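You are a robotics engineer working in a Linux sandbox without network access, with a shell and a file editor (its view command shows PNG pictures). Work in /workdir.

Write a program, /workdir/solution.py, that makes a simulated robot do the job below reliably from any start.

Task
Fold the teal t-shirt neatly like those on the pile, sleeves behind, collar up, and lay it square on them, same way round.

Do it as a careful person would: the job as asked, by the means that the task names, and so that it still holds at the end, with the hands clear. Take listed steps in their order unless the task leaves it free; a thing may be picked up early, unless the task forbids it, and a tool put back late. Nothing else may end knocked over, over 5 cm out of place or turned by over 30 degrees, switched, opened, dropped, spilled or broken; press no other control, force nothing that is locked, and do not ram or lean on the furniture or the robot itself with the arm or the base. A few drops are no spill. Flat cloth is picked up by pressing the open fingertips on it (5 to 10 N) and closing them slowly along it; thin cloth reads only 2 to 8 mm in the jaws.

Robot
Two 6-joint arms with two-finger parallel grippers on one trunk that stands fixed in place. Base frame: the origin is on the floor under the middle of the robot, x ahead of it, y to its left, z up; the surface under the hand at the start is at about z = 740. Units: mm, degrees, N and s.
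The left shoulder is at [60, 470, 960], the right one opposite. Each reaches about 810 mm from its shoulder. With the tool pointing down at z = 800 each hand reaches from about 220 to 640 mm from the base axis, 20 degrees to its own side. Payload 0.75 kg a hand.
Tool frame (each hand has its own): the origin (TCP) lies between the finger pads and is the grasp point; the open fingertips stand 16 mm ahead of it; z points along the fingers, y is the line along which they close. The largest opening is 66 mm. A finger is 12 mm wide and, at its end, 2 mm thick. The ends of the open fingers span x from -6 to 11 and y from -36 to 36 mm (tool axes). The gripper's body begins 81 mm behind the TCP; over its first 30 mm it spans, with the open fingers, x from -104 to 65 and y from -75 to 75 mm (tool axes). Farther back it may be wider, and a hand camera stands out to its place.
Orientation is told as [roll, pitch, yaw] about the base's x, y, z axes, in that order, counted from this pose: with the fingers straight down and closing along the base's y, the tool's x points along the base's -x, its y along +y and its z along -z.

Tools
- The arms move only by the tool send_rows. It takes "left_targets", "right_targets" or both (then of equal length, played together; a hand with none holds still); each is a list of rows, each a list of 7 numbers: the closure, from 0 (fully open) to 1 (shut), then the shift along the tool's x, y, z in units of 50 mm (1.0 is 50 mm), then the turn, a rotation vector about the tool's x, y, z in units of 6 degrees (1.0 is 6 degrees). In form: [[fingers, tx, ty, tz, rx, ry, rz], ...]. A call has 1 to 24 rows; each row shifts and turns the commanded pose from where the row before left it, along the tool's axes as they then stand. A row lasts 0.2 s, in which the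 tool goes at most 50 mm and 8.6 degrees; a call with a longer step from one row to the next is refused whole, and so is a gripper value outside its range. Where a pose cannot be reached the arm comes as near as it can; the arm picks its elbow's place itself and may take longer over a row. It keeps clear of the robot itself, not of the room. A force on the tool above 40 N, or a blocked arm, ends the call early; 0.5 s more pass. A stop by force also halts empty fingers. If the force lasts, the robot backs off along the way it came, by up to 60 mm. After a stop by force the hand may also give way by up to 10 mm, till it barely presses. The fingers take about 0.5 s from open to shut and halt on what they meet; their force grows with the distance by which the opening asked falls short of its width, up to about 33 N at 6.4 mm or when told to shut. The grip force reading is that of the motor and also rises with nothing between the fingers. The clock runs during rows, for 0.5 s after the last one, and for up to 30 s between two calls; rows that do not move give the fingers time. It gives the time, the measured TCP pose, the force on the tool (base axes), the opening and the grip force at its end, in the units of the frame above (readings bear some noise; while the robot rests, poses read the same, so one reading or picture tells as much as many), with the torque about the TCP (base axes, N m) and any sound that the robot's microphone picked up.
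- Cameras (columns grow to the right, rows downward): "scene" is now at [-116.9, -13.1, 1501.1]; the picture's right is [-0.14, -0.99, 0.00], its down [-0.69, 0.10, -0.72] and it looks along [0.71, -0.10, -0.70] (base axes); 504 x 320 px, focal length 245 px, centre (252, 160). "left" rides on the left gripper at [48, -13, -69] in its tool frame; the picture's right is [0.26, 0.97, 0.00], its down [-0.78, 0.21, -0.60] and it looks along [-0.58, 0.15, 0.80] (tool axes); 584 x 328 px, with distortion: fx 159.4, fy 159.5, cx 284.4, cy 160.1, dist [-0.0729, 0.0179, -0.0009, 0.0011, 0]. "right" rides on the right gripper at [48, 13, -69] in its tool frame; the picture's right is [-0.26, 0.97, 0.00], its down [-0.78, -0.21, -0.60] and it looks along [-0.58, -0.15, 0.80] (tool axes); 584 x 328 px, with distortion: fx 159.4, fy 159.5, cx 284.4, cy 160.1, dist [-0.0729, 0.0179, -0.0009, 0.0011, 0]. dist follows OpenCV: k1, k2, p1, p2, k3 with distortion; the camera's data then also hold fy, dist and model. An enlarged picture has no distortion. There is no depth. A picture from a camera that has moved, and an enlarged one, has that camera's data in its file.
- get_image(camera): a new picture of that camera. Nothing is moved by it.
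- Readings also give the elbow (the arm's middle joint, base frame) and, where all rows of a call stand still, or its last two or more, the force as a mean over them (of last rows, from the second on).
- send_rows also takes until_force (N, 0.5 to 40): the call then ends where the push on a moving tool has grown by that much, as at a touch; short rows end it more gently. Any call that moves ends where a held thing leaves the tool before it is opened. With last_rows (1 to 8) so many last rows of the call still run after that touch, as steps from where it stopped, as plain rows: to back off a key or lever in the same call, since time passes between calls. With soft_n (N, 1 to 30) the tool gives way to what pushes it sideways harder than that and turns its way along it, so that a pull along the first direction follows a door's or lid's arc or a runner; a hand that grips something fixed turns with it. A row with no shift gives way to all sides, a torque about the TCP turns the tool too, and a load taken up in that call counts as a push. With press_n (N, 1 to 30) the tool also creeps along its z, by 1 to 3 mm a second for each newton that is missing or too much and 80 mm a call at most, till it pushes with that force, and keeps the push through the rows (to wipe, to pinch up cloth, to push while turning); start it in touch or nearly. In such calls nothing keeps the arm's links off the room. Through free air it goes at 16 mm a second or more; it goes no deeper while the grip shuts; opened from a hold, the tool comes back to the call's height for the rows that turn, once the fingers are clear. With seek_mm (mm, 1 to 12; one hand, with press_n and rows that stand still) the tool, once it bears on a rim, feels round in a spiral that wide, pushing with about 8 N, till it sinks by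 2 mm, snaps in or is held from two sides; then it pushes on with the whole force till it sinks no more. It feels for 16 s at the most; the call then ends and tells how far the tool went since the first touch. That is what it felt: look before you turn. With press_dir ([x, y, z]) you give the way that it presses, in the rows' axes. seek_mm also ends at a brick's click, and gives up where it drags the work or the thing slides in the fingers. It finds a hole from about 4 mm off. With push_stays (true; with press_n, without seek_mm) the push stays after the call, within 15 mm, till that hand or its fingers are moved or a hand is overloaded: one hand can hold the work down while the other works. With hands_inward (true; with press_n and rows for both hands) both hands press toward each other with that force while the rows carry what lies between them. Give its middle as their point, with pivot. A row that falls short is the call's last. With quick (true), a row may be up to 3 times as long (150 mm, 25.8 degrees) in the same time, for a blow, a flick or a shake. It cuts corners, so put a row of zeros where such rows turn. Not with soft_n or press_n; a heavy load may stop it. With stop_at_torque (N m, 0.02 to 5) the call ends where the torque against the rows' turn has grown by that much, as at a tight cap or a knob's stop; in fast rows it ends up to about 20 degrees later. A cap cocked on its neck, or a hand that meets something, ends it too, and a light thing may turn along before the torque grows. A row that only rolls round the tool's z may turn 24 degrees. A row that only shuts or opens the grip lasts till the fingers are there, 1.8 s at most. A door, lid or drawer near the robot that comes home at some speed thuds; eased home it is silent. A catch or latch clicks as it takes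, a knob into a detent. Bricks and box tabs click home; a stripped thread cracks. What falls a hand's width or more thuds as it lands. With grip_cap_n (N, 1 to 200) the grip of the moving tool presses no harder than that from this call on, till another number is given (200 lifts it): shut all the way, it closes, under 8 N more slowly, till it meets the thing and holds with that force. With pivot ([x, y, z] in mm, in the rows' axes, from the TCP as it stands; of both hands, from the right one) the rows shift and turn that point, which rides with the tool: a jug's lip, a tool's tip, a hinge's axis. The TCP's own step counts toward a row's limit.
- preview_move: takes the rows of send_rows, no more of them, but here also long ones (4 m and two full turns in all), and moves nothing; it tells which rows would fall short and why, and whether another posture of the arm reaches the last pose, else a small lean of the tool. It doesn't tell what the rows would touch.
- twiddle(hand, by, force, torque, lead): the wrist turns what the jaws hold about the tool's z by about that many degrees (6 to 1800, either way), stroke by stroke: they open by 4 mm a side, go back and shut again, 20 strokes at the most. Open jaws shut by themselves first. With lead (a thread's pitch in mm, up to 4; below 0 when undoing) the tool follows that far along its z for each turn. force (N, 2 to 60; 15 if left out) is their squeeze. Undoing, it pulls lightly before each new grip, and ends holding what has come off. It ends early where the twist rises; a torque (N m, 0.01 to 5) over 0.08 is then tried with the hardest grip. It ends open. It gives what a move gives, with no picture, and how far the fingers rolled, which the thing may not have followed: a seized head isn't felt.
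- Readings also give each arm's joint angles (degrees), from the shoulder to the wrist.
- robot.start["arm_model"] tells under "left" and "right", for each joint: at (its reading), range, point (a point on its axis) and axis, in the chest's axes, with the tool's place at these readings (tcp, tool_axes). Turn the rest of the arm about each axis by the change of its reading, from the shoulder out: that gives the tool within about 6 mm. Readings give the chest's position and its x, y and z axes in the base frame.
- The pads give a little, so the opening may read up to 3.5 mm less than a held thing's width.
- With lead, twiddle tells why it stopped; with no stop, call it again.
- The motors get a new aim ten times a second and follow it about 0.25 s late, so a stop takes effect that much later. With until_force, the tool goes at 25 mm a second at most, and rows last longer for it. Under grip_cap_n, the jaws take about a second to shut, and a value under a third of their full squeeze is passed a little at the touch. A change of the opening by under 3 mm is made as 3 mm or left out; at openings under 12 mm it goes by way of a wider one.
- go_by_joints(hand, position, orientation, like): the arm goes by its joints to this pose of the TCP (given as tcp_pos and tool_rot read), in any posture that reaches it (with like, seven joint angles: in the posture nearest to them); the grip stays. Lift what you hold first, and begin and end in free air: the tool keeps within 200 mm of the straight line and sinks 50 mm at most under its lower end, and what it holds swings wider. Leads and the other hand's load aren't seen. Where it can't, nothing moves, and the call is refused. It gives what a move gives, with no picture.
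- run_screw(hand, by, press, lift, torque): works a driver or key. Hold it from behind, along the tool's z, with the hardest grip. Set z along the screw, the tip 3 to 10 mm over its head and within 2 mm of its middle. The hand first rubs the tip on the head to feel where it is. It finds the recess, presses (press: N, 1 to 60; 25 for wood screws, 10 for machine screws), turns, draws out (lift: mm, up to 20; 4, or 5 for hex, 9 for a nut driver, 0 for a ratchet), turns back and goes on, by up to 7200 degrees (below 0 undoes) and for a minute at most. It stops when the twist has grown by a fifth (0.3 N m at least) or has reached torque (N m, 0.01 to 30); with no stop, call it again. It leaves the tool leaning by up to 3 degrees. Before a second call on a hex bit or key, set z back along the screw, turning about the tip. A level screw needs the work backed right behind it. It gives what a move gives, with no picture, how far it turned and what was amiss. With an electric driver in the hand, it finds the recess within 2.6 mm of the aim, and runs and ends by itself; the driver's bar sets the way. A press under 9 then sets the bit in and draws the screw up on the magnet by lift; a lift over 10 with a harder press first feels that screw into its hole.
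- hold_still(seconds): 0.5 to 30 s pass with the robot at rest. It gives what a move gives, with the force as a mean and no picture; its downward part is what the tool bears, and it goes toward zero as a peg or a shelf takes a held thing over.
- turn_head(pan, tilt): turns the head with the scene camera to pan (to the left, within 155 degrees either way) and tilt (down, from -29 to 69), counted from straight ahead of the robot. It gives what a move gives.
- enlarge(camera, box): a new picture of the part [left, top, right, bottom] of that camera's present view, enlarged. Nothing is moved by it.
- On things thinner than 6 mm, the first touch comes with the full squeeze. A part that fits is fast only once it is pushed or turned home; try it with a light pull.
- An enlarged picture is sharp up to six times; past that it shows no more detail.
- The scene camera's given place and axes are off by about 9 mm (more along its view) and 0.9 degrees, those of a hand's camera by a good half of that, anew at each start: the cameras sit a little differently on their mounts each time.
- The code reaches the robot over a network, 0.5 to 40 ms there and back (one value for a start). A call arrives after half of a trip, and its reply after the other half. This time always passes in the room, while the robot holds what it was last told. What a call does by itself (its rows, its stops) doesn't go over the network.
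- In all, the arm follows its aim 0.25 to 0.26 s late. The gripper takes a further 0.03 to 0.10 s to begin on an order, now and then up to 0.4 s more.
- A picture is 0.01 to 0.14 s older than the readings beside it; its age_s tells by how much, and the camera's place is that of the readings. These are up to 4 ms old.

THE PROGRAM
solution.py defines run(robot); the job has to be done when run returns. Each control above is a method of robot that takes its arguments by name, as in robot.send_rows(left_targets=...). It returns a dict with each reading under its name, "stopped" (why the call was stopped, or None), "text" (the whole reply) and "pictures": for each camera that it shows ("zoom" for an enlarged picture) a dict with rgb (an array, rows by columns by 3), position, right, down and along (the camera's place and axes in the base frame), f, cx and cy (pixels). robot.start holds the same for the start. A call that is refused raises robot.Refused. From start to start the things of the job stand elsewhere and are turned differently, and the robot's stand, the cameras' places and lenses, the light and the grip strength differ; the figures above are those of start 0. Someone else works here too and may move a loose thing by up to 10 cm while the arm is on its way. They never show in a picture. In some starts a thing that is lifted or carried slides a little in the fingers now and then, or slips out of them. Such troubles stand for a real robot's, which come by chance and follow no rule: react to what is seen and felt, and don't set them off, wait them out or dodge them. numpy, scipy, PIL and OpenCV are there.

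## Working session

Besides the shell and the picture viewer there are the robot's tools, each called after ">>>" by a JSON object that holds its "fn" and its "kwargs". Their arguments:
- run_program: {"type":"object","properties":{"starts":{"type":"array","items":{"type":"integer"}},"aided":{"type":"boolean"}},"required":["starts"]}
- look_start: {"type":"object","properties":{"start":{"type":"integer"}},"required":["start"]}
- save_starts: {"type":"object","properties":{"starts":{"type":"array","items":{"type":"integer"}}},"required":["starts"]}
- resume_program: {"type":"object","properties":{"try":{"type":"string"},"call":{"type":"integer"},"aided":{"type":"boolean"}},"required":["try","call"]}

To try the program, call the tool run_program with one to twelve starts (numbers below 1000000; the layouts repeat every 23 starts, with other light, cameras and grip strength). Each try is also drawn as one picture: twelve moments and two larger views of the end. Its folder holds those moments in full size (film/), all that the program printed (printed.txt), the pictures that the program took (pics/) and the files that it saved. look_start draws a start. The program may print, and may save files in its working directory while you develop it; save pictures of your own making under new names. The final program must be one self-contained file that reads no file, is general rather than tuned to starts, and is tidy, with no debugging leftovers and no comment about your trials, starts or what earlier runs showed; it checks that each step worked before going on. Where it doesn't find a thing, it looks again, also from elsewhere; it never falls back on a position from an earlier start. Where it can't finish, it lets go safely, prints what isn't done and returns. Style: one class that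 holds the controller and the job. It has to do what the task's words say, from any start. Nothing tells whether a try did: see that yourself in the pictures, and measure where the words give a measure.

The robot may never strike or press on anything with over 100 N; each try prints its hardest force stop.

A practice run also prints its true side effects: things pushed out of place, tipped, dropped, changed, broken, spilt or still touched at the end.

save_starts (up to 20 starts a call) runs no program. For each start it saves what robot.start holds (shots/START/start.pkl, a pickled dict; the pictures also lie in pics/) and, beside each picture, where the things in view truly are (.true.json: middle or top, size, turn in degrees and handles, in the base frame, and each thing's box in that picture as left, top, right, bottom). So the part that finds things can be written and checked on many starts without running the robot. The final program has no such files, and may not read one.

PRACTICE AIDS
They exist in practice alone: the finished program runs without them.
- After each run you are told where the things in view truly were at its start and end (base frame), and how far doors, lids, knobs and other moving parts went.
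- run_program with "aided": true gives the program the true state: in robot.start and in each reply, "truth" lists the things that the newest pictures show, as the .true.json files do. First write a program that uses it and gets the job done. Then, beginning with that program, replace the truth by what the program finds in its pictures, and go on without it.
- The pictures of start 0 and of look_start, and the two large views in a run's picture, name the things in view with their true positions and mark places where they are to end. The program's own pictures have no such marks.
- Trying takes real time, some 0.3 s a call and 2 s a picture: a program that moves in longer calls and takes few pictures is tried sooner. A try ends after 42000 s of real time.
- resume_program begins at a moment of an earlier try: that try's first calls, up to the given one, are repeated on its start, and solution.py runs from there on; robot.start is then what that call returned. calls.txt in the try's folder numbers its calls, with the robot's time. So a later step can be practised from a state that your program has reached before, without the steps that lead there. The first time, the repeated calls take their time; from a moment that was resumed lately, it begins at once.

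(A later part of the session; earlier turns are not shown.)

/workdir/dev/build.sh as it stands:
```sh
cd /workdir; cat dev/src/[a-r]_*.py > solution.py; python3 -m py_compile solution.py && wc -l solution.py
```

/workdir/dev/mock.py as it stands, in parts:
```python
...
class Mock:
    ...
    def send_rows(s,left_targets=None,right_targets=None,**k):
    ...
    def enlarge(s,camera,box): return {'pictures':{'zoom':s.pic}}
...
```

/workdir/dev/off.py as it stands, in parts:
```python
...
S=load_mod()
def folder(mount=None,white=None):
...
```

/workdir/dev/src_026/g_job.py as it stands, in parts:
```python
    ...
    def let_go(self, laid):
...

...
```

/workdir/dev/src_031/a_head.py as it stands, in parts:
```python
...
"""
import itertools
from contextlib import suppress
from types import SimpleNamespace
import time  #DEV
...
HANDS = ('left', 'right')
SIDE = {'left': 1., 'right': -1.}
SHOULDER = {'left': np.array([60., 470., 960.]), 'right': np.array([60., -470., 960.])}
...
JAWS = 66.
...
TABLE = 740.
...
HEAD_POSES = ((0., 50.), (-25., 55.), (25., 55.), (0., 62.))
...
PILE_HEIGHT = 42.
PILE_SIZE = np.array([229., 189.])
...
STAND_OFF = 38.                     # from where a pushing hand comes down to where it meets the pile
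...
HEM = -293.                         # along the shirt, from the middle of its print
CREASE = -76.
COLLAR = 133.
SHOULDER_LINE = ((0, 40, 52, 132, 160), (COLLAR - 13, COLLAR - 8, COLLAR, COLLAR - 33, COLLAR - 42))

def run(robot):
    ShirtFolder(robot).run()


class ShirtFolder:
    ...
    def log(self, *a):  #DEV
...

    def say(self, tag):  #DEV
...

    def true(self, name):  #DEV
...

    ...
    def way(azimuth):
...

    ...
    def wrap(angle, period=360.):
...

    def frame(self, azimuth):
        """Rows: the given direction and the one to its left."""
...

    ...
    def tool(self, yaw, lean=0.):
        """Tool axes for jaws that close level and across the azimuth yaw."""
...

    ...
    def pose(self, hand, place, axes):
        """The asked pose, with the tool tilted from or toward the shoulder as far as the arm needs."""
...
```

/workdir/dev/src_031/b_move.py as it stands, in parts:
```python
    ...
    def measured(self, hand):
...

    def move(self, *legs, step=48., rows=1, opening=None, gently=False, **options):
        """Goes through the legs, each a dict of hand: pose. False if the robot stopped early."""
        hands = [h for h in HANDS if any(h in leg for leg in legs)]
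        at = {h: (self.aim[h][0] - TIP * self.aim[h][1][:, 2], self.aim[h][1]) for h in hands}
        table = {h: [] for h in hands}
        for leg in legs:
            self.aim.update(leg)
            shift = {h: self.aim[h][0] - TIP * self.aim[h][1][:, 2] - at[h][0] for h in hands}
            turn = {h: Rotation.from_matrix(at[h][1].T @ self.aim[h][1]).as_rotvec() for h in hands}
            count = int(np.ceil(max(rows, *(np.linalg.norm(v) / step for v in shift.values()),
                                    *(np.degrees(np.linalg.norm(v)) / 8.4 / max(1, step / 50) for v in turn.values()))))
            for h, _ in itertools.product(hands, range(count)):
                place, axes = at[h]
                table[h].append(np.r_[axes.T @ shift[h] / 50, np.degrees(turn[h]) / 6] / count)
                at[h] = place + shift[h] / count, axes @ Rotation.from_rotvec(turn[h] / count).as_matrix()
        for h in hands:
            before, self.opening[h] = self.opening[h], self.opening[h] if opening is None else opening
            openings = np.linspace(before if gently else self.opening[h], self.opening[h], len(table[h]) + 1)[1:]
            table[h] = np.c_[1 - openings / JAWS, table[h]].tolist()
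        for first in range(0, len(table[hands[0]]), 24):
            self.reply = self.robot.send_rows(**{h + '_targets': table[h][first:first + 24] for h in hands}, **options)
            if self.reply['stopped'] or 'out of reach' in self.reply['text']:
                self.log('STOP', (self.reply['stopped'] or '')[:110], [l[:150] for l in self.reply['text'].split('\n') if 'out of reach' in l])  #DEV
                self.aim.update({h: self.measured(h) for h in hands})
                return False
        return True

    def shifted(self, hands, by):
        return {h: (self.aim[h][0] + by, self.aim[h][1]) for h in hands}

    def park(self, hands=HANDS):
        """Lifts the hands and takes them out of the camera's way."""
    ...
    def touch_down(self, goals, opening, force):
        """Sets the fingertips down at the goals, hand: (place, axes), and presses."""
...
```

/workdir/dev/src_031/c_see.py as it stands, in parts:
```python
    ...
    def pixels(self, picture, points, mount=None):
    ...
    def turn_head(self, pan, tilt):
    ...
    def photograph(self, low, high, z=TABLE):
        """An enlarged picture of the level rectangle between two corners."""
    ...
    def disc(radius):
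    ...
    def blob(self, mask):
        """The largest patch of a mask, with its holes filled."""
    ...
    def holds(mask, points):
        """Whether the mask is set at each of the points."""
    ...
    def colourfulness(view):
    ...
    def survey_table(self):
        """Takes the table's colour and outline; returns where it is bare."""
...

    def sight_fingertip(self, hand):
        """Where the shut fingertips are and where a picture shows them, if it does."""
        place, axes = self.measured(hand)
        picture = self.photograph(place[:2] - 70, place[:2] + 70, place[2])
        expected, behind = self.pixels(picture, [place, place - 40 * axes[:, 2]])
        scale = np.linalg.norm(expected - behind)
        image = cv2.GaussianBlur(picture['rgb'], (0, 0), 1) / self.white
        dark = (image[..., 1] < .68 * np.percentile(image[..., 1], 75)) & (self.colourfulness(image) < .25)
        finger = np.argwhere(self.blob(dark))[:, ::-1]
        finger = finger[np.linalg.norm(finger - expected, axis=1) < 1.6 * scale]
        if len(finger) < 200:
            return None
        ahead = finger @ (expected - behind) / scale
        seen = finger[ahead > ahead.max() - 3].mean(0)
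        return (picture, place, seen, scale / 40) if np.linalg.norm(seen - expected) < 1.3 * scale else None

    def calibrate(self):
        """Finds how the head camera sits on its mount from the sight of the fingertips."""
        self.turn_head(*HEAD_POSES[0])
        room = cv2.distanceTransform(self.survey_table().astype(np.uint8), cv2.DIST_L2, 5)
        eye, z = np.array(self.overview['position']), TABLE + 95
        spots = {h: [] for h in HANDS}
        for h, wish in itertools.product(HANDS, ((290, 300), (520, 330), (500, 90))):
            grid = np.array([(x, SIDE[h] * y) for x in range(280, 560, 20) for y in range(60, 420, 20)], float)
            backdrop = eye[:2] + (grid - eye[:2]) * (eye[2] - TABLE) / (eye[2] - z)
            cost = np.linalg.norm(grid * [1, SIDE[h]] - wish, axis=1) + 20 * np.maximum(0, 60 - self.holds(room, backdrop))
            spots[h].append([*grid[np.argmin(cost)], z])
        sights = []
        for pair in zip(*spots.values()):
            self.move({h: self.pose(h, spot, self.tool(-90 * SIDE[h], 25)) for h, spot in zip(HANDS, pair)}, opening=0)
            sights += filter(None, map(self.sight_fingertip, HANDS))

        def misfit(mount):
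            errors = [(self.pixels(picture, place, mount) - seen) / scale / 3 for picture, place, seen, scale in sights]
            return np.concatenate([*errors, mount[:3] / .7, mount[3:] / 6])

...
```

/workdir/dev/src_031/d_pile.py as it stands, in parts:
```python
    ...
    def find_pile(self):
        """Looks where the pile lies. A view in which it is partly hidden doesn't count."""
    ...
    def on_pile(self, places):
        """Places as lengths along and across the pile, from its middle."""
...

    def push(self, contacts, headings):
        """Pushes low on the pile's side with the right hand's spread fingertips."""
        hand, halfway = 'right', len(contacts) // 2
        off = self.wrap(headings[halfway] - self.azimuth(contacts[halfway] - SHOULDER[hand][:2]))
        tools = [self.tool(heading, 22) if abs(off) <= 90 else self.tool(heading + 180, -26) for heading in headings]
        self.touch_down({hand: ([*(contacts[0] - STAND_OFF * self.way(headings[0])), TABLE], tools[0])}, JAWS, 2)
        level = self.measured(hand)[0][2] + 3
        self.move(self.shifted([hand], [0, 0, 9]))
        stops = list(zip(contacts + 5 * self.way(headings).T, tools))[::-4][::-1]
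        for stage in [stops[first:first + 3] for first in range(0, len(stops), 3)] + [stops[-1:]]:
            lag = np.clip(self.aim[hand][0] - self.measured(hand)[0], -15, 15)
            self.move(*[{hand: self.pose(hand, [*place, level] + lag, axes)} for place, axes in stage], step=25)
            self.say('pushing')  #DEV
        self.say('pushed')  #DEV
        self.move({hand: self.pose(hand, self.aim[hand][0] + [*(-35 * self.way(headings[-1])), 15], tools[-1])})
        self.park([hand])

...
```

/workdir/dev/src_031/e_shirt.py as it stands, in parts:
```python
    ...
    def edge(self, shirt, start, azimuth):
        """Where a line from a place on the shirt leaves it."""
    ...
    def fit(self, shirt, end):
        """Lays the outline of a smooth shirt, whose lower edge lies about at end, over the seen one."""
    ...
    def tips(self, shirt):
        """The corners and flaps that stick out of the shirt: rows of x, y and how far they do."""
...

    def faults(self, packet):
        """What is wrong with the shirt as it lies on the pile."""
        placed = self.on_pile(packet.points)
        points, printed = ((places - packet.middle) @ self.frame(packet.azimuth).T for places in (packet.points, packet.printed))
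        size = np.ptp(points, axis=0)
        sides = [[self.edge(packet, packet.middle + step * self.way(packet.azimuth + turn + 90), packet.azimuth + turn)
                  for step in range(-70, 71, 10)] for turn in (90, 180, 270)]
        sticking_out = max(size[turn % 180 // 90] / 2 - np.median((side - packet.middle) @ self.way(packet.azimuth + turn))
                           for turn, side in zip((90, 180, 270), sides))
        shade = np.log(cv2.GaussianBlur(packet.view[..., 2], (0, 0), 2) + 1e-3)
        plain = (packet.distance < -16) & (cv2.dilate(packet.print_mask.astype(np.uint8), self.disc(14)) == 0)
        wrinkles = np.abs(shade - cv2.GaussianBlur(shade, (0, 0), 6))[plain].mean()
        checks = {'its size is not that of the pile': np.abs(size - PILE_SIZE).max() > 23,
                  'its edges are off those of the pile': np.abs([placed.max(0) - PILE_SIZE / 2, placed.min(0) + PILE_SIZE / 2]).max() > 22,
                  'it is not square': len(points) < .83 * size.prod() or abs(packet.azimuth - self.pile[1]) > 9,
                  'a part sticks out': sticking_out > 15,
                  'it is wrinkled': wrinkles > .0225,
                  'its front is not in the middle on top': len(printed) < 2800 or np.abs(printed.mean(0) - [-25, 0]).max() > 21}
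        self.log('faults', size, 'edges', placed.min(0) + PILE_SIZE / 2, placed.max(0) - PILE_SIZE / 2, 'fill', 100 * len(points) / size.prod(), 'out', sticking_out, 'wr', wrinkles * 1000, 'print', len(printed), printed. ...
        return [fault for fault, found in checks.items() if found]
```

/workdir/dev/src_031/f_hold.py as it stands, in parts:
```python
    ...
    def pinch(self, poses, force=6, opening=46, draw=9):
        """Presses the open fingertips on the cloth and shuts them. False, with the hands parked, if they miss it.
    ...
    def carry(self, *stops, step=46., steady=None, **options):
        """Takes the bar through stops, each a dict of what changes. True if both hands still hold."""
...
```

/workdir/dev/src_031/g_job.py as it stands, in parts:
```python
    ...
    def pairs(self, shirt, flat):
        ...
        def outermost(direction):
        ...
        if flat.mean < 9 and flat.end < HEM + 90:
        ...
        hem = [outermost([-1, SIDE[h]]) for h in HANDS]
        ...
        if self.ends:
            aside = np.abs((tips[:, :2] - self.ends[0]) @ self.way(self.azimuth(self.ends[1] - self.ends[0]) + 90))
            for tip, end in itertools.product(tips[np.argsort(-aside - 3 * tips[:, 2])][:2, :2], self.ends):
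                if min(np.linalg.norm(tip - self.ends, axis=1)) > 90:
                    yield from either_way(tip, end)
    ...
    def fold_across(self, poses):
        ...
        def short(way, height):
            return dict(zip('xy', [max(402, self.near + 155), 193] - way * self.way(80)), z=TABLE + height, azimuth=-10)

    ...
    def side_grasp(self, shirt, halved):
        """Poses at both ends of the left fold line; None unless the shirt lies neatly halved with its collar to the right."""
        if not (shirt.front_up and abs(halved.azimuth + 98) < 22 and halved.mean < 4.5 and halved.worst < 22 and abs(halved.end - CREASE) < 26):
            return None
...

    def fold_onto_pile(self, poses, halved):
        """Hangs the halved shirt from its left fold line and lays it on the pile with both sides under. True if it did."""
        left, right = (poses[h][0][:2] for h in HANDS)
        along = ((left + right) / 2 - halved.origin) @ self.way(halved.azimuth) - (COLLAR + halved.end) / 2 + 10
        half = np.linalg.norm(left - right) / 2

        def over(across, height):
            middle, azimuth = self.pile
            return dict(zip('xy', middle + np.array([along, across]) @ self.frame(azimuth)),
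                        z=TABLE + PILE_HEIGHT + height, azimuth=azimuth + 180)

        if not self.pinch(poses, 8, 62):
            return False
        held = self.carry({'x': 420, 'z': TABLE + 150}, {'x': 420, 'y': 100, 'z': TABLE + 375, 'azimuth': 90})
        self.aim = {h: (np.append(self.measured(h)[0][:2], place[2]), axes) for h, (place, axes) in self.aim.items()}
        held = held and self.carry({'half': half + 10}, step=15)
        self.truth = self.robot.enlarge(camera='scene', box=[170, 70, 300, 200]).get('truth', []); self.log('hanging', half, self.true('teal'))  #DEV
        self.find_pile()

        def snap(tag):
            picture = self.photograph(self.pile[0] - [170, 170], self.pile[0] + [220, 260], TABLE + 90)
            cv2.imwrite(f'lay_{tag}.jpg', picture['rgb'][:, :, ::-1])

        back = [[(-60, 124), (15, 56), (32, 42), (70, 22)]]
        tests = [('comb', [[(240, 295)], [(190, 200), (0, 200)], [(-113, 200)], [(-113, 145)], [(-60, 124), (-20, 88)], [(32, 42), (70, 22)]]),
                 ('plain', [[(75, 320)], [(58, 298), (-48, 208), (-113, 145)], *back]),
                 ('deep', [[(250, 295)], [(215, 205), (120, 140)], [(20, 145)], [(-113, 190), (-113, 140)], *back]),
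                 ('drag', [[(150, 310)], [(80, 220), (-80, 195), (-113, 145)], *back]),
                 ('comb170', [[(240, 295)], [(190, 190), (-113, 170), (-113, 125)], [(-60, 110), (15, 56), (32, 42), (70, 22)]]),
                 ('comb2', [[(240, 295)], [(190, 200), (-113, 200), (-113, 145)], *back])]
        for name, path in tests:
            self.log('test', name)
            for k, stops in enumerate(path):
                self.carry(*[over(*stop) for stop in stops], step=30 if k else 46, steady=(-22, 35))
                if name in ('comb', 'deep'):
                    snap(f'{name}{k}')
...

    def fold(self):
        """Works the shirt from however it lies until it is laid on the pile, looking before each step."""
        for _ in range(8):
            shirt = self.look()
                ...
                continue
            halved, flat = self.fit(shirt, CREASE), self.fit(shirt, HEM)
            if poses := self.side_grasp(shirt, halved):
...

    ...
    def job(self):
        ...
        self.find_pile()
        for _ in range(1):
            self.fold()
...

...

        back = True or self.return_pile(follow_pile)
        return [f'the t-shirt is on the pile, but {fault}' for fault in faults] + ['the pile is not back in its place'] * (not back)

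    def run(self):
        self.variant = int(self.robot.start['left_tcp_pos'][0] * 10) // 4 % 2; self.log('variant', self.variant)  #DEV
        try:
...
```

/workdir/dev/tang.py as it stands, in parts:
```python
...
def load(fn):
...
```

```bash
cd /workdir && rm dev/src/t_x.py && python3 - <<'E'
import re
def sub(fn,a,b):
    s=open('dev/src/'+fn).read(); assert s.count(a)==1,(fn,a,s.count(a)); open('dev/src/'+fn,'w').write(s.replace(a,b))
def between(fn,a,b,new):
    s=open('dev/src/'+fn).read(); i=s.index(a); j=s.index(b,i); open('dev/src/'+fn,'w').write(s[:i]+new+s[j:])
sub('a_head.py','import itertools\n','import itertools\nimport re\n')
sub('a_head.py','CREASE = -76.\n',"CREASE = -73.                       # where the hands lift the shirt to halve it\nHALVED = -86.                       # where the rounded edge of that fold then lies\n")
between('b_move.py',"        for first in range(0, len(table[hands[0]]), 24):","    def shifted",'''        shortfalls = []
        for first in range(0, len(table[hands[0]]), 24):
            self.reply = self.robot.send_rows(**{h + '_targets': table[h][first:first + 24] for h in hands}, **options)
            shortfalls += map(float, re.findall(r'short by ([\\d.]+) mm', self.reply['text']))
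            if self.reply['stopped'] or 'out of reach' in self.reply['text']: self.log('STOP', (self.reply['stopped'] or '')[:110], [l[:150] for l in self.reply['text'].split('\\n') if 'out of reach' in l])  #DEV
            failed = self.reply['stopped'] or max(shortfalls, default=0) > 12
            if failed:
                break
        if failed or shortfalls:
            self.aim.update({h: self.measured(h) for h in hands})
        return not failed

''')
sub('b_move.py','False if the robot stopped early.','False if the robot stopped early or fell well short.')
between('c_see.py',"    def sight_fingertip","        def misfit(mount)",'''    def sight_fingertip(self, hand):
        """Where the near corner of the shut fingertips is and where a picture shows it, if it does."""
        place, axes = self.measured(hand)
        corner = place + 11 * axes[:, 0]
        picture = self.photograph(corner[:2] - 70, corner[:2] + 70, corner[2])
        expected, beside, ahead = self.pixels(picture, [corner, corner + axes[:, 1], corner + axes[:, 2]])
        scale = np.linalg.norm(beside - expected)
        image = cv2.GaussianBlur(picture['rgb'], (0, 0), 1) / self.white
        dark = (image[..., 1] < .68 * np.percentile(image[..., 1], 75)) & (self.colourfulness(image) < .25)
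        finger = np.argwhere(self.blob(dark))[:, ::-1]
        finger = finger[np.linalg.norm(finger - expected, axis=1) < 64 * scale]
        if len(finger) < 200:
            return None
        lead = finger @ (ahead - expected) / np.linalg.norm(ahead - expected)
        seen = finger[lead > lead.max() - 3].mean(0)
        return (picture, corner, seen, scale) if np.linalg.norm(seen - expected) < 48 * scale else None

    def calibrate(self):
        """Finds how the head camera sits on its mount from the sight of the fingertips over bare table."""
        self.turn_head(*HEAD_POSES[0])
        room = cv2.distanceTransform(self.survey_table().astype(np.uint8), cv2.DIST_L2, 5)
        eye, z = np.array(self.overview['position']), TABLE + 95
        spots = {h: [] for h in HANDS}
        for h, wish in itertools.product(HANDS, ((520, 400), (540, 260), (500, 110))):
            grid = np.array([(x, SIDE[h] * y) for x in range(460, 600, 20) for y in range(110, 500, 20)], float)
            backdrop = eye[:2] + (grid - eye[:2]) * (eye[2] - TABLE) / (eye[2] - z)
            cost = (np.linalg.norm(grid * [1, SIDE[h]] - wish, axis=1) + 20 * np.maximum(0, 50 - self.holds(room, backdrop))
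                    + 3 * np.maximum(0, np.linalg.norm(grid - SHOULDER[h][:2], axis=1) - 580))
            spots[h].append([*grid[np.argmin(cost)], z])
        sights = []
        for pair in zip(*spots.values()):
            self.move({h: self.pose(h, spot, self.tool(self.azimuth(spot - eye), 3)) for h, spot in zip(HANDS, pair)}, opening=0)
            sights += filter(None, map(self.sight_fingertip, HANDS))

''')
between('d_pile.py',"    def push(self","        self.say('pushed')",'''    def push(self, contacts, headings):
        """Slides the right hand's spread fingertips lightly along the table against the pile's side."""
        hand, halfway = 'right', len(contacts) // 2
        off = self.wrap(headings[halfway] - self.azimuth(contacts[halfway] - SHOULDER[hand][:2]))
        tools = [self.tool(heading, 22) if abs(off) <= 90 else self.tool(heading + 180, -26) for heading in headings]
        self.touch_down({hand: ([*(contacts[0] - STAND_OFF * self.way(headings[0])), TABLE], tools[0])}, JAWS, 2)
        stops = list(zip(contacts + 5 * self.way(headings).T, tools))[::-4][::-1]
        for stage in [stops[first:first + 3] for first in range(0, len(stops), 3)] + [stops[-1:]]:
            level = self.aim[hand][0][2] = self.measured(hand)[0][2]
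            lag = np.clip(self.aim[hand][0] - self.measured(hand)[0], -15, 15)
            self.move(*[{hand: self.pose(hand, [*place, level] + lag, axes)} for place, axes in stage], step=15, press_n=1)
            self.say('pushing')  #DEV
''')
between('e_shirt.py',"    def faults(self","        checks = {",'''    def overhang(self, packet):
        """How far the packet's edges lie from the pile's. Rows: near and right, far and left."""
        placed = self.on_pile(packet.points)
        return np.array([placed.min(0) + PILE_SIZE / 2, placed.max(0) - PILE_SIZE / 2])

    def wrinkles(self, packet, left=np.inf):
        """How unevenly the plain cloth is shaded, up to a line that far left of the pile's middle."""
        shade = np.log(cv2.GaussianBlur(packet.view[..., 2], (0, 0), 2) + 1e-3)
        plain = (packet.distance < -16) & (cv2.dilate(packet.print_mask.astype(np.uint8), self.disc(14)) == 0)
        uneven = np.abs(shade - cv2.GaussianBlur(shade, (0, 0), 6))[plain][self.on_pile(self.points(plain))[:, 1] < left]
        return uneven.sum() / max(1, len(uneven))

    def faults(self, packet):
        """What is wrong with the shirt as it lies on the pile."""
        points, printed = ((places - packet.middle) @ self.frame(packet.azimuth).T for places in (packet.points, packet.printed))
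        size = np.ptp(points, axis=0)
        sides = [[self.edge(packet, packet.middle + step * self.way(packet.azimuth + turn + 90), packet.azimuth + turn)
                  for step in range(-70, 71, 10)] for turn in (90, 180, 270)]
        sticking_out = max(size[turn % 180 // 90] / 2 - np.median((side - packet.middle) @ self.way(packet.azimuth + turn))
                           for turn, side in zip((90, 180, 270), sides))
''')
sub('e_shirt.py',"np.abs([placed.max(0) - PILE_SIZE / 2, placed.min(0) + PILE_SIZE / 2]).max() > 22","np.abs(self.overhang(packet)).max() > 22")
sub('e_shirt.py',"wrinkles > .0225","self.wrinkles(packet) > .0225")
sub('e_shirt.py',"placed.min(0) + PILE_SIZE / 2, placed.max(0) - PILE_SIZE / 2, 'fill'","self.overhang(packet), 'fill'")
sub('e_shirt.py',"'wr', wrinkles * 1000, 'print', len(printed), printed.mean(0),","'wr', self.wrinkles(packet) * 1000, 'print', len(printed), printed.sum(0) / max(1, len(printed)),")
sub('g_job.py',"max(402, self.near + 155)","max(405, self.near + 155)")
sub('g_job.py',"abs(halved.end - CREASE) < 26","abs(halved.end - HALVED) < 20")
sub('g_job.py',"self.fit(shirt, CREASE)","self.fit(shirt, HALVED)")
between('g_job.py',"    def fold_onto_pile","    def fold(self)",'''    def fold_onto_pile(self, poses, halved):
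        """Hangs the halved shirt from its left fold line and lays it on the pile with both sides under. True if it did.

        It is looked at before the hands let go, and lifted and laid anew if it lies badly.
        """
        left, right = (poses[h][0][:2] for h in HANDS)
        shift = np.array([((left + right) / 2 - halved.origin) @ self.way(halved.azimuth) - (COLLAR + halved.end) / 2 + 8, 0])

        def sweep(stops, step):
            middle, azimuth = self.pile
            return self.carry(*[dict(zip('xy', middle + (shift + [0, across]) @ self.frame(azimuth)),
                                     z=TABLE + PILE_HEIGHT + height, azimuth=azimuth + 180) for across, height in stops],
                              step=step, steady=(-22, 35))

        if not self.pinch(poses, 8, 62):
            return False
        held = self.carry({'x': 420, 'z': TABLE + 150}, {'x': 420, 'y': 100, 'z': TABLE + 375, 'azimuth': 90})
        self.aim = {h: (np.append(self.measured(h)[0][:2], place[2]), axes) for h, (place, axes) in self.aim.items()}
        held = held and self.carry({'half': np.linalg.norm(left - right) / 2 + 10}, step=15)
        self.truth = self.robot.enlarge(camera='scene', box=[170, 70, 300, 200]).get('truth', []); self.log('hanging', np.linalg.norm(left - right) / 2, self.true('teal'))  #DEV
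        self.find_pile()
        for approach in ([], LIFT, LIFT):
            self.log('test', 'lay', shift)  #DEV
            held = held and sweep([*approach, (250, 295)], 46) and all(sweep(stops, 30) for stops in LAY)
            if not held:
                break
            packet = self.packet()
            overhang = self.overhang(packet)
            self.log('inhold', overhang, self.wrinkles(packet, 25) * 1000)  #DEV
            if np.abs(overhang).max() < 17 and self.wrinkles(packet, 25) < .026:
                break
            shift -= .8 * np.clip(overhang.mean(0), -20, 20)
        return self.let_go(held)

''')
sub('a_head.py',"\n\n\ndef run(robot)","""
# The hands' way over the pile: how far left of its middle and how high. Going right, the hanging shirt is drawn
# over the pile's edge, which smooths it and tucks its right side under; coming back lays its front on top.
LAY = (((215, 205), (120, 140)), ((20, 145),), ((-113, 190), (-113, 140)), ((-60, 124), (15, 56), (32, 42), (76, 22)))
LIFT = ((45, 150), (75, 300))


def run(robot)""")
sub('g_job.py',"for _ in range(8):","for _ in range(STEPS):")
sub('g_job.py',"for _ in range(1):","for _ in range(ATTEMPTS):")
sub('g_job.py',"True or self.return_pile","self.return_pile")
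between('g_job.py',"        self.variant =","        try:","")
sub('a_head.py',"LIFT = ((45, 150), (75, 300))\n","LIFT = ((45, 150), (75, 300))\nSTEPS = 30                          # looks and moves for one fold, at most\nATTEMPTS = 3\nSTEPS, ATTEMPTS = 9, 1  #DEV\n")
sub('g_job.py',"""            aside = np.abs((tips[:, :2] - self.ends[0]) @ self.way(self.azimuth(self.ends[1] - self.ends[0]) + 90))
            for tip, end in itertools.product(tips[np.argsort(-aside - 3 * tips[:, 2])][:2, :2], self.ends):
""","""            normal = self.way(self.azimuth(self.ends[1] - self.ends[0]) + 90)
            free = tips[np.argsort(-np.abs((tips[:, :2] - self.ends[0]) @ normal) - 3 * tips[:, 2])][:2, :2]
            for tip, end in itertools.product([*free, outermost([-1, 0])], self.ends):
""")
E
sh dev/build.sh && python3 dev/mock2.py 2>&1 | cut -c1-200 | tail -60
```

```text
955 solution.py
[8] pinch [659.0, 137.0, -30.0, 30.0]
[26] shake crossed hem {'right': array([271.66921402, -99.38925121]), 'left': array([284.60711184, 212.34238145])} 0
[26] pinch [291.0, -80.0, -3.0, 0.0] [306.0, 191.0, -3.0, 0.0]
[37] taut 156.0
[52] pinch [287.0, -43.0, -89.0, 0.0] [553.0, -40.0, 61.0, 21.0]
[65] taut 156.0
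[82] shake tips {'left': array([565.28556731, 157.43350179]), 'right': array([264., -93.])} 2
[82] pinch [553.0, 160.0, 26.0, 0.0] [411.0, 90.0, 26.0, 27.0]
[96] taut 260.0
[108] shake hem {'left': array([321., 254.]), 'right': array([305., -61.])} 2
[108] pinch [334.0, 237.0, -3.0, 0.0] [319.0, -47.0, -3.0, 0.0]
[119] taut 156.0
[133] pinch [467.0, 191.0, -92.0, 0.0] [458.0, -86.0, 88.0, 0.0]
[144] taut 160.0
[160] push [305.0, -449.0] [301.0, -289.0] 88.0 63.0 [378.0, -215.0] -27.0
[175] pinch [521.0, 197.0, -91.0, 6.0] [519.0, 41.0, 74.0, 39.0]
[189] hanging 78.0 None
[189] test lay [-6.0, 0.0]
   overreach right 9 [ 520.  -33. 1103.]
[204] packet [383.0, 92.0] -1.0 None None
[204] inhold [[-213.0, 249.0], [-79.0, 340.0]] 0.0
[204] test lay [10.0, -16.0]
[217] packet [359.0, -214.0] -25.0 None None
[217] inhold [[-17.0, -20.0], [-18.0, 4.0]] 26.308405
[217] test lay [24.0, -9.0]
   overreach left 5 [ 263. -280.  930.]
[229] packet [359.0, -214.0] -25.0 None None
[229] inhold [[-17.0, -20.0], [-18.0, 4.0]] 26.308405
[237] packet [359.0, -214.0] -25.0 None None
[237] faults [224.0, 209.0] edges [[-17.0, -20.0], [-18.0, 4.0]] fill 84.0 out 10.0 wr
[237] push [386.0, -117.0] [310.0, -258.0] 245.0 270.0 [344.0, -360.0] 0.0
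[254] packet [359.0, -214.0] -25.0 None None
[254] push [386.0, -117.0] [310.0, -258.0] 245.0 270.0 [344.0, -360.0] 0.0
[270] packet [359.0, -214.0] -25.0 None None
[270] push [386.0, -117.0] [310.0, -258.0] 245.0 270.0 [344.0, -360.0] 0.0
[287] packet [359.0, -214.0] -25.0 None None
[287] push [386.0, -117.0] [310.0, -258.0] 245.0 270.0 [344.0, -360.0] 0.0
[303] packet [359.0, -214.0] -25.0 None None
[303] push [386.0, -117.0] [310.0, -258.0] 245.0 270.0 [344.0, -360.0] 0.0
[320] packet [359.0, -214.0] -25.0 None None
[320] push [386.0, -117.0] [310.0, -258.0] 245.0 270.0 [344.0, -360.0] 0.0
[336] packet [359.0, -214.0] -25.0 None None
Not done: the t-shirt is on the pile, but it is wrinkled
Not done: the pile is not back in its place
None
time 336.49999999999983 calls 187
4.075418949127197
```

```bash
cd /workdir && python3 - <<'E'
def sub(fn,a,b):
    s=open('dev/src/'+fn).read(); assert s.count(a)==1,(fn,a,s.count(a)); open('dev/src/'+fn,'w').write(s.replace(a,b))
sub('g_job.py',"[*free, outermost([-1, 0])]","[*free, np.mean(self.ends, 0) - [150, 0]]")
sub('g_job.py',"halved.end) / 2 + 8, 0])","halved.end) / 2 + 14, 0])")
E
sh dev/build.sh && cat > /tmp/mc.py <<'E'
import sys;sys.path.insert(0,'/workdir/dev');sys.path.insert(0,'/workdir')
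from mock import *
class Refused(Exception): pass
Mock.Refused=Refused
os.chdir('/tmp')
for s in (0,1,3,4,5,6,8,9,10,13,15,16):
    m=Mock(); f=S.ShirtFolder(m)
    m.pic=load(f'/workdir/runs/032_start{s}/pics/006_scene.png')
    f.log=lambda *a:None
    out=[]
    f.sight_fingertip=lambda h:out.append((f.aim[h][0][:2].astype(int).tolist(),round(np.degrees(np.arccos(-f.aim[h][1][2,2])))))
    f.park(); f.calibrate(); print(s,out)
# the sighting itself on saved pictures
for s in (0,9,10):
    data,white=pickle.load(open(f'/workdir/runs/032_start{s}/sights.pkl','rb')); f=folder(np.zeros(6),white)
    for d in data:
        if d['kind']=='A' and d['place'][0]>480:
            f.measured=lambda h:(d['place'],d['axes']); f.photograph=lambda *a:d['picture']
            r=f.sight_fingertip('left'); print(s, r and ((f.pixels(r[0],r[1])-r[2])/r[3]).round(), r and r[3].round(2))
E
python3 /tmp/mc.py
```

```text
955 solution.py
0 [([520, 390], 3), ([520, -390], 3), ([540, 250], 3), ([540, -250], 3), ([540, 150], 3), ([500, -110], 3)]
1 [([520, 390], 3), ([520, -390], 3), ([540, 250], 3), ([540, -250], 3), ([500, 110], 3), ([500, -110], 3)]
3 [([520, 390], 3), ([520, -390], 3), ([540, 250], 3), ([540, -250], 3), ([500, 110], 3), ([500, -110], 3)]
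4 [([520, 390], 3), ([520, -390], 3), ([540, 250], 3), ([580, -250], 3), ([500, 110], 3), ([500, -110], 3)]
5 [([520, 390], 3), ([520, -390], 3), ([540, 250], 3), ([540, -250], 3), ([500, 110], 3), ([500, -110], 3)]
6 [([520, 390], 3), ([560, -390], 3), ([540, 250], 3), ([540, -250], 3), ([500, 110], 3), ([500, -110], 3)]
8 [([520, 390], 3), ([520, -390], 3), ([540, 250], 3), ([540, -250], 3), ([500, 110], 3), ([500, -110], 3)]
9 [([520, 390], 3), ([520, -390], 3), ([540, 250], 3), ([540, -250], 3), ([560, 190], 3), ([500, -110], 3)]
10 [([520, 390], 3), ([500, -410], 3), ([580, 310], 3), ([540, -150], 3), ([580, 310], 3), ([500, -110], 3)]
13 [([520, 390], 3), ([540, -390], 3), ([540, 250], 3), ([540, -230], 3), ([520, 130], 3), ([500, -110], 3)]
15 [([520, 390], 3), ([520, -390], 3), ([540, 250], 3), ([540, -250], 3), ([500, 110], 3), ([500, -110], 3)]
16 [([520, 390], 3), ([520, -390], 3), ([540, 250], 3), ([540, -250], 3), ([500, 110], 3), ([500, -110], 3)]
0 [-11.   2.] 3.07
0 [-7. -2.] 3.0
0 [-10.   1.] 3.11
0 [-8.  0.] 2.95
9 [-6. 12.] 3.06
9 [-13.  11.] 2.98
9 [-13.  12.] 2.91
10 [11. 11.] 3.0
10 [ 3. 15.] 2.94
```

>>> {"fn": "run_program", "kwargs": {"starts": [0,1,3,4,5,6,8,9,10,13,15,16], "aided": true}}

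```text
start 0: the program ran to its end; ended at 213 s after 144 calls; force stops 0; side effects: none; picture: runs/033_start0/film.png
truly, at the start (base frame, mm): teal crew t-shirt middle [446.0, 159.0, 768.0], its own corners (two of the hem, then the upper outer ends) [[381.0, 168.0, 742.0], [421.0, 85.0, 742.0], [455.0, 63.0, 741.0], [391.0, 234.0, 741.0]], the middle of its top edge [547.0, 152.0, 742.0], 21% lying open; folded red crew t-shirt middle [342.0, -359.0, 771.0], turned -90.0 degrees; folded blue crew t-shirt middle [353.0, -367.0, 750.0], turned -92.0 degrees
truly, at the end (base frame, mm): teal crew t-shirt middle [351.0, -349.0, 793.0], its own corners (two of the hem, then the upper outer ends) [[469.0, -312.0, 779.0], [414.0, -347.0, 783.0], [364.0, -296.0, 782.0], [389.0, -399.0, 793.0]], the middle of its top edge [467.0, -352.0, 785.0], 28% lying open; folded red crew t-shirt middle [350.0, -354.0, 771.0], turned -90.0 degrees; folded blue crew t-shirt middle [361.0, -360.0, 750.0], turned -92.0 degrees
Not done: the t-shirt is on the pile, but it is not square
Not done: the t-shirt is on the pile, but a part sticks out

start 1: the program ran to its end; ended at 178 s after 128 calls; force stops 0; side effects: none; picture: runs/033_start1/film.png
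truly, at the start (base frame, mm): teal crew t-shirt middle [426.0, 18.0, 768.0], its own corners (two of the hem, then the upper outer ends) [[361.0, 27.0, 742.0], [400.0, -55.0, 742.0], [434.0, -78.0, 741.0], [371.0, 94.0, 741.0]], the middle of its top edge [527.0, 10.0, 742.0], 20% lying open; folded red crew t-shirt middle [323.0, -269.0, 771.0], turned -105.0 degrees; folded blue crew t-shirt middle [330.0, -280.0, 750.0], turned -108.0 degrees
truly, at the end (base frame, mm): teal crew t-shirt middle [336.0, -265.0, 794.0], its own corners (two of the hem, then the upper outer ends) [[416.0, -288.0, 783.0], [423.0, -324.0, 783.0], [365.0, -234.0, 782.0], [349.0, -313.0, 791.0]], the middle of its top edge [449.0, -296.0, 782.0], 28% lying open

start 3: the program ran to its end; ended at 188 s after 129 calls; force stops 0; side effects: none; picture: runs/033_start3/film.png
truly, at the start (base frame, mm): teal crew t-shirt middle [345.0, 20.0, 768.0], its own corners (two of the hem, then the upper outer ends) [[280.0, 32.0, 742.0], [317.0, -52.0, 742.0], [350.0, -76.0, 741.0], [293.0, 98.0, 741.0]], the middle of its top edge [446.0, 10.0, 742.0], 21% lying open; folded red crew t-shirt middle [407.0, -271.0, 771.0], turned -69.0 degrees; folded blue crew t-shirt middle [420.0, -273.0, 750.0], turned -72.0 degrees
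truly, at the end (base frame, mm): teal crew t-shirt middle [415.0, -265.0, 794.0], its own corners (two of the hem, then the upper outer ends) [[498.0, -169.0, 783.0], [484.0, -232.0, 783.0], [418.0, -205.0, 783.0], [452.0, -295.0, 792.0]], the middle of its top edge [518.0, -212.0, 784.0], 28% lying open

start 4: the program ran to its end; ended at 202 s after 136 calls; force stops 0; side effects: none; picture: runs/033_start4/film.png
truly, at the start (base frame, mm): teal crew t-shirt middle [335.0, 49.0, 768.0], its own corners (two of the hem, then the upper outer ends) [[272.0, 66.0, 742.0], [301.0, -21.0, 742.0], [332.0, -48.0, 741.0], [290.0, 131.0, 741.0]], the middle of its top edge [435.0, 30.0, 742.0], 21% lying open; folded red crew t-shirt middle [453.0, -315.0, 771.0], turned -110.0 degrees; folded blue crew t-shirt middle [458.0, -323.0, 750.0], turned -113.0 degrees
truly, at the end (base frame, mm): teal crew t-shirt middle [450.0, -332.0, 794.0], its own corners (two of the hem, then the upper outer ends) [[565.0, -311.0, 783.0], [520.0, -368.0, 791.0], [501.0, -309.0, 782.0], [469.0, -374.0, 802.0]], the middle of its top edge [562.0, -355.0, 784.0], 29% lying open; folded red crew t-shirt middle [452.0, -328.0, 771.0], turned -108.0 degrees

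start 5: the program ran to its end; ended at 207 s after 141 calls; force stops 0; side effects: none; picture: runs/033_start5/film.png
truly, at the start (base frame, mm): teal crew t-shirt middle [416.0, 44.0, 768.0], its own corners (two of the hem, then the upper outer ends) [[351.0, 49.0, 742.0], [397.0, -31.0, 742.0], [432.0, -51.0, 741.0], [357.0, 116.0, 741.0]], the middle of its top edge [518.0, 44.0, 742.0], 21% lying open; folded red crew t-shirt middle [360.0, -413.0, 771.0], turned -90.0 degrees
truly, at the end (base frame, mm): teal crew t-shirt middle [376.0, -414.0, 793.0], its own corners (two of the hem, then the upper outer ends) [[473.0, -365.0, 783.0], [448.0, -409.0, 783.0], [367.0, -372.0, 782.0], [431.0, -436.0, 792.0]], the middle of its top edge [494.0, -408.0, 788.0], 28% lying open; folded red crew t-shirt middle [377.0, -415.0, 771.0], turned -80.0 degrees; folded blue crew t-shirt middle [390.0, -411.0, 750.0], turned -82.0 degrees
Not done: the t-shirt is on the pile, but a part sticks out

start 6: the program ran to its end; ended at 187 s after 134 calls; force stops 0; side effects: none; picture: runs/033_start6/film.png
truly, at the start (base frame, mm): teal crew t-shirt middle [325.0, 105.0, 768.0], its own corners (two of the hem, then the upper outer ends) [[267.0, 136.0, 742.0], [277.0, 45.0, 742.0], [301.0, 11.0, 741.0], [299.0, 195.0, 741.0]], the middle of its top edge [419.0, 64.0, 742.0], 20% lying open; folded red crew t-shirt middle [446.0, -388.0, 771.0], turned -72.0 degrees; folded blue crew t-shirt middle [459.0, -388.0, 750.0], turned -74.0 degrees
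truly, at the end (base frame, mm): teal crew t-shirt middle [458.0, -388.0, 792.0], its own corners (two of the hem, then the upper outer ends) [[545.0, -304.0, 783.0], [549.0, -388.0, 783.0], [469.0, -352.0, 783.0], [519.0, -405.0, 791.0]], the middle of its top edge [562.0, -343.0, 781.0], 30% lying open; folded red crew t-shirt middle [457.0, -387.0, 771.0], turned -71.0 degrees; folded blue crew t-shirt middle [468.0, -384.0, 750.0], turned -73.0 degrees

start 8: the program ran to its end; ended at 226 s after 145 calls; force stops 0; side effects: none; picture: runs/033_start8/film.png
truly, at the start (base frame, mm): teal crew t-shirt middle [411.0, 115.0, 768.0], its own corners (two of the hem, then the upper outer ends) [[346.0, 117.0, 742.0], [395.0, 39.0, 742.0], [431.0, 20.0, 741.0], [349.0, 184.0, 741.0]], the middle of its top edge [513.0, 119.0, 742.0], 20% lying open; folded red crew t-shirt middle [430.0, -385.0, 771.0], turned -101.0 degrees; folded blue crew t-shirt middle [438.0, -399.0, 750.0], turned -104.0 degrees
truly, at the end (base frame, mm): teal crew t-shirt middle [445.0, -396.0, 794.0], its own corners (two of the hem, then the upper outer ends) [[553.0, -381.0, 783.0], [479.0, -402.0, 783.0], [426.0, -366.0, 782.0], [504.0, -432.0, 788.0]], the middle of its top edge [566.0, -396.0, 781.0], 29% lying open; folded red crew t-shirt middle [443.0, -393.0, 771.0], turned -92.0 degrees; folded blue crew t-shirt middle [453.0, -396.0, 750.0], turned -94.0 degrees
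Not done: the t-shirt is on the pile, but it is not square
Not done: the t-shirt is on the pile, but a part sticks out
Not done: the t-shirt is on the pile, but it is wrinkled
Not done: the t-shirt is on the pile, but its front is not in the middle on top

start 9: the program ran to its end; ended at 234 s after 163 calls; force stops 0; side effects: none; picture: runs/033_start9/film.png
truly, at the start (base frame, mm): teal crew t-shirt middle [484.0, 153.0, 768.0], its own corners (two of the hem, then the upper outer ends) [[420.0, 167.0, 742.0], [452.0, 82.0, 742.0], [485.0, 56.0, 741.0], [436.0, 233.0, 741.0]], the middle of its top edge [585.0, 137.0, 742.0], 20% lying open; folded red crew t-shirt middle [391.0, -245.0, 771.0], turned -83.0 degrees; folded blue crew t-shirt middle [404.0, -248.0, 750.0], turned -86.0 degrees
truly, at the end (base frame, mm): teal crew t-shirt middle [395.0, -252.0, 793.0], its own corners (two of the hem, then the upper outer ends) [[508.0, -188.0, 782.0], [470.0, -252.0, 783.0], [398.0, -196.0, 783.0], [425.0, -289.0, 793.0]], the middle of its top edge [507.0, -252.0, 786.0], 28% lying open
Not done: the t-shirt is on the pile, but a part sticks out

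start 10: the program ran to its end; ended at 270 s after 187 calls; force stops 0; side effects: none; picture: runs/033_start10/film.png
truly, at the start (base frame, mm): teal crew t-shirt middle [557.0, 186.0, 768.0], its own corners (two of the hem, then the upper outer ends) [[498.0, 214.0, 742.0], [511.0, 123.0, 742.0], [537.0, 91.0, 741.0], [527.0, 274.0, 741.0]], the middle of its top edge [652.0, 149.0, 742.0], 21% lying open; folded red crew t-shirt middle [542.0, -304.0, 771.0], turned -103.0 degrees; folded blue crew t-shirt middle [550.0, -317.0, 750.0], turned -105.0 degrees
truly, at the end (base frame, mm): teal crew t-shirt middle [496.0, 38.0, 745.0], its own corners (two of the hem, then the upper outer ends) [[292.0, -137.0, 742.0], [259.0, 120.0, 749.0], [605.0, 220.0, 755.0], [585.0, -129.0, 741.0]], the middle of its top edge [688.0, 70.0, 742.0], 87% lying open; yellow wide-footed mug middle [3.0, 737.0, 772.0], turned 30.0 degrees
Not done: the t-shirt could not be folded

start 13: the program ran to its end; ended at 197 s after 140 calls; force stops 0; side effects: none; picture: runs/033_start13/film.png
truly, at the start (base frame, mm): teal crew t-shirt middle [439.0, 66.0, 768.0], its own corners (two of the hem, then the upper outer ends) [[384.0, 102.0, 742.0], [385.0, 10.0, 742.0], [406.0, -25.0, 741.0], [422.0, 158.0, 741.0]], the middle of its top edge [528.0, 16.0, 742.0], 20% lying open; folded red crew t-shirt middle [450.0, -357.0, 771.0], turned -115.0 degrees
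truly, at the end (base frame, mm): teal crew t-shirt middle [429.0, -342.0, 793.0], its own corners (two of the hem, then the upper outer ends) [[552.0, -300.0, 783.0], [510.0, -387.0, 783.0], [471.0, -315.0, 783.0], [447.0, -369.0, 788.0]], the middle of its top edge [540.0, -362.0, 786.0], 29% lying open; folded red crew t-shirt middle [435.0, -343.0, 771.0], turned -103.0 degrees; folded blue crew t-shirt middle [444.0, -348.0, 750.0], turned -105.0 degrees

start 15: the program ran to its end; ended at 188 s after 130 calls; force stops 0; side effects: none; picture: runs/033_start15/film.png
truly, at the start (base frame, mm): teal crew t-shirt middle [349.0, 147.0, 768.0], its own corners (two of the hem, then the upper outer ends) [[284.0, 142.0, 742.0], [340.0, 70.0, 742.0], [378.0, 54.0, 741.0], [280.0, 209.0, 741.0]], the middle of its top edge [450.0, 161.0, 742.0], 21% lying open; folded red crew t-shirt middle [420.0, -285.0, 771.0], turned -60.0 degrees; folded blue crew t-shirt middle [432.0, -290.0, 750.0], turned -63.0 degrees
truly, at the end (base frame, mm): teal crew t-shirt middle [419.0, -274.0, 793.0], its own corners (two of the hem, then the upper outer ends) [[492.0, -189.0, 783.0], [499.0, -250.0, 789.0], [436.0, -213.0, 783.0], [455.0, -310.0, 791.0]], the middle of its top edge [514.0, -211.0, 783.0], 28% lying open

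start 16: the program ran to its end; ended at 205 s after 140 calls; force stops 0; side effects: none; picture: runs/033_start16/film.png
truly, at the start (base frame, mm): teal crew t-shirt middle [408.0, 39.0, 768.0], its own corners (two of the hem, then the upper outer ends) [[343.0, 39.0, 742.0], [395.0, -37.0, 742.0], [431.0, -55.0, 741.0], [343.0, 106.0, 741.0]], the middle of its top edge [510.0, 47.0, 742.0], 20% lying open; folded red crew t-shirt middle [383.0, -327.0, 771.0], turned -63.0 degrees; folded blue crew t-shirt middle [396.0, -332.0, 750.0], turned -65.0 degrees
truly, at the end (base frame, mm): teal crew t-shirt middle [371.0, -331.0, 793.0], its own corners (two of the hem, then the upper outer ends) [[424.0, -226.0, 793.0], [437.0, -300.0, 783.0], [358.0, -293.0, 782.0], [423.0, -332.0, 793.0]], the middle of its top edge [464.0, -257.0, 784.0], 29% lying open; folded red crew t-shirt middle [372.0, -333.0, 771.0], turned -50.0 degrees; folded blue crew t-shirt middle [381.0, -332.0, 750.0], turned -52.0 degrees
```

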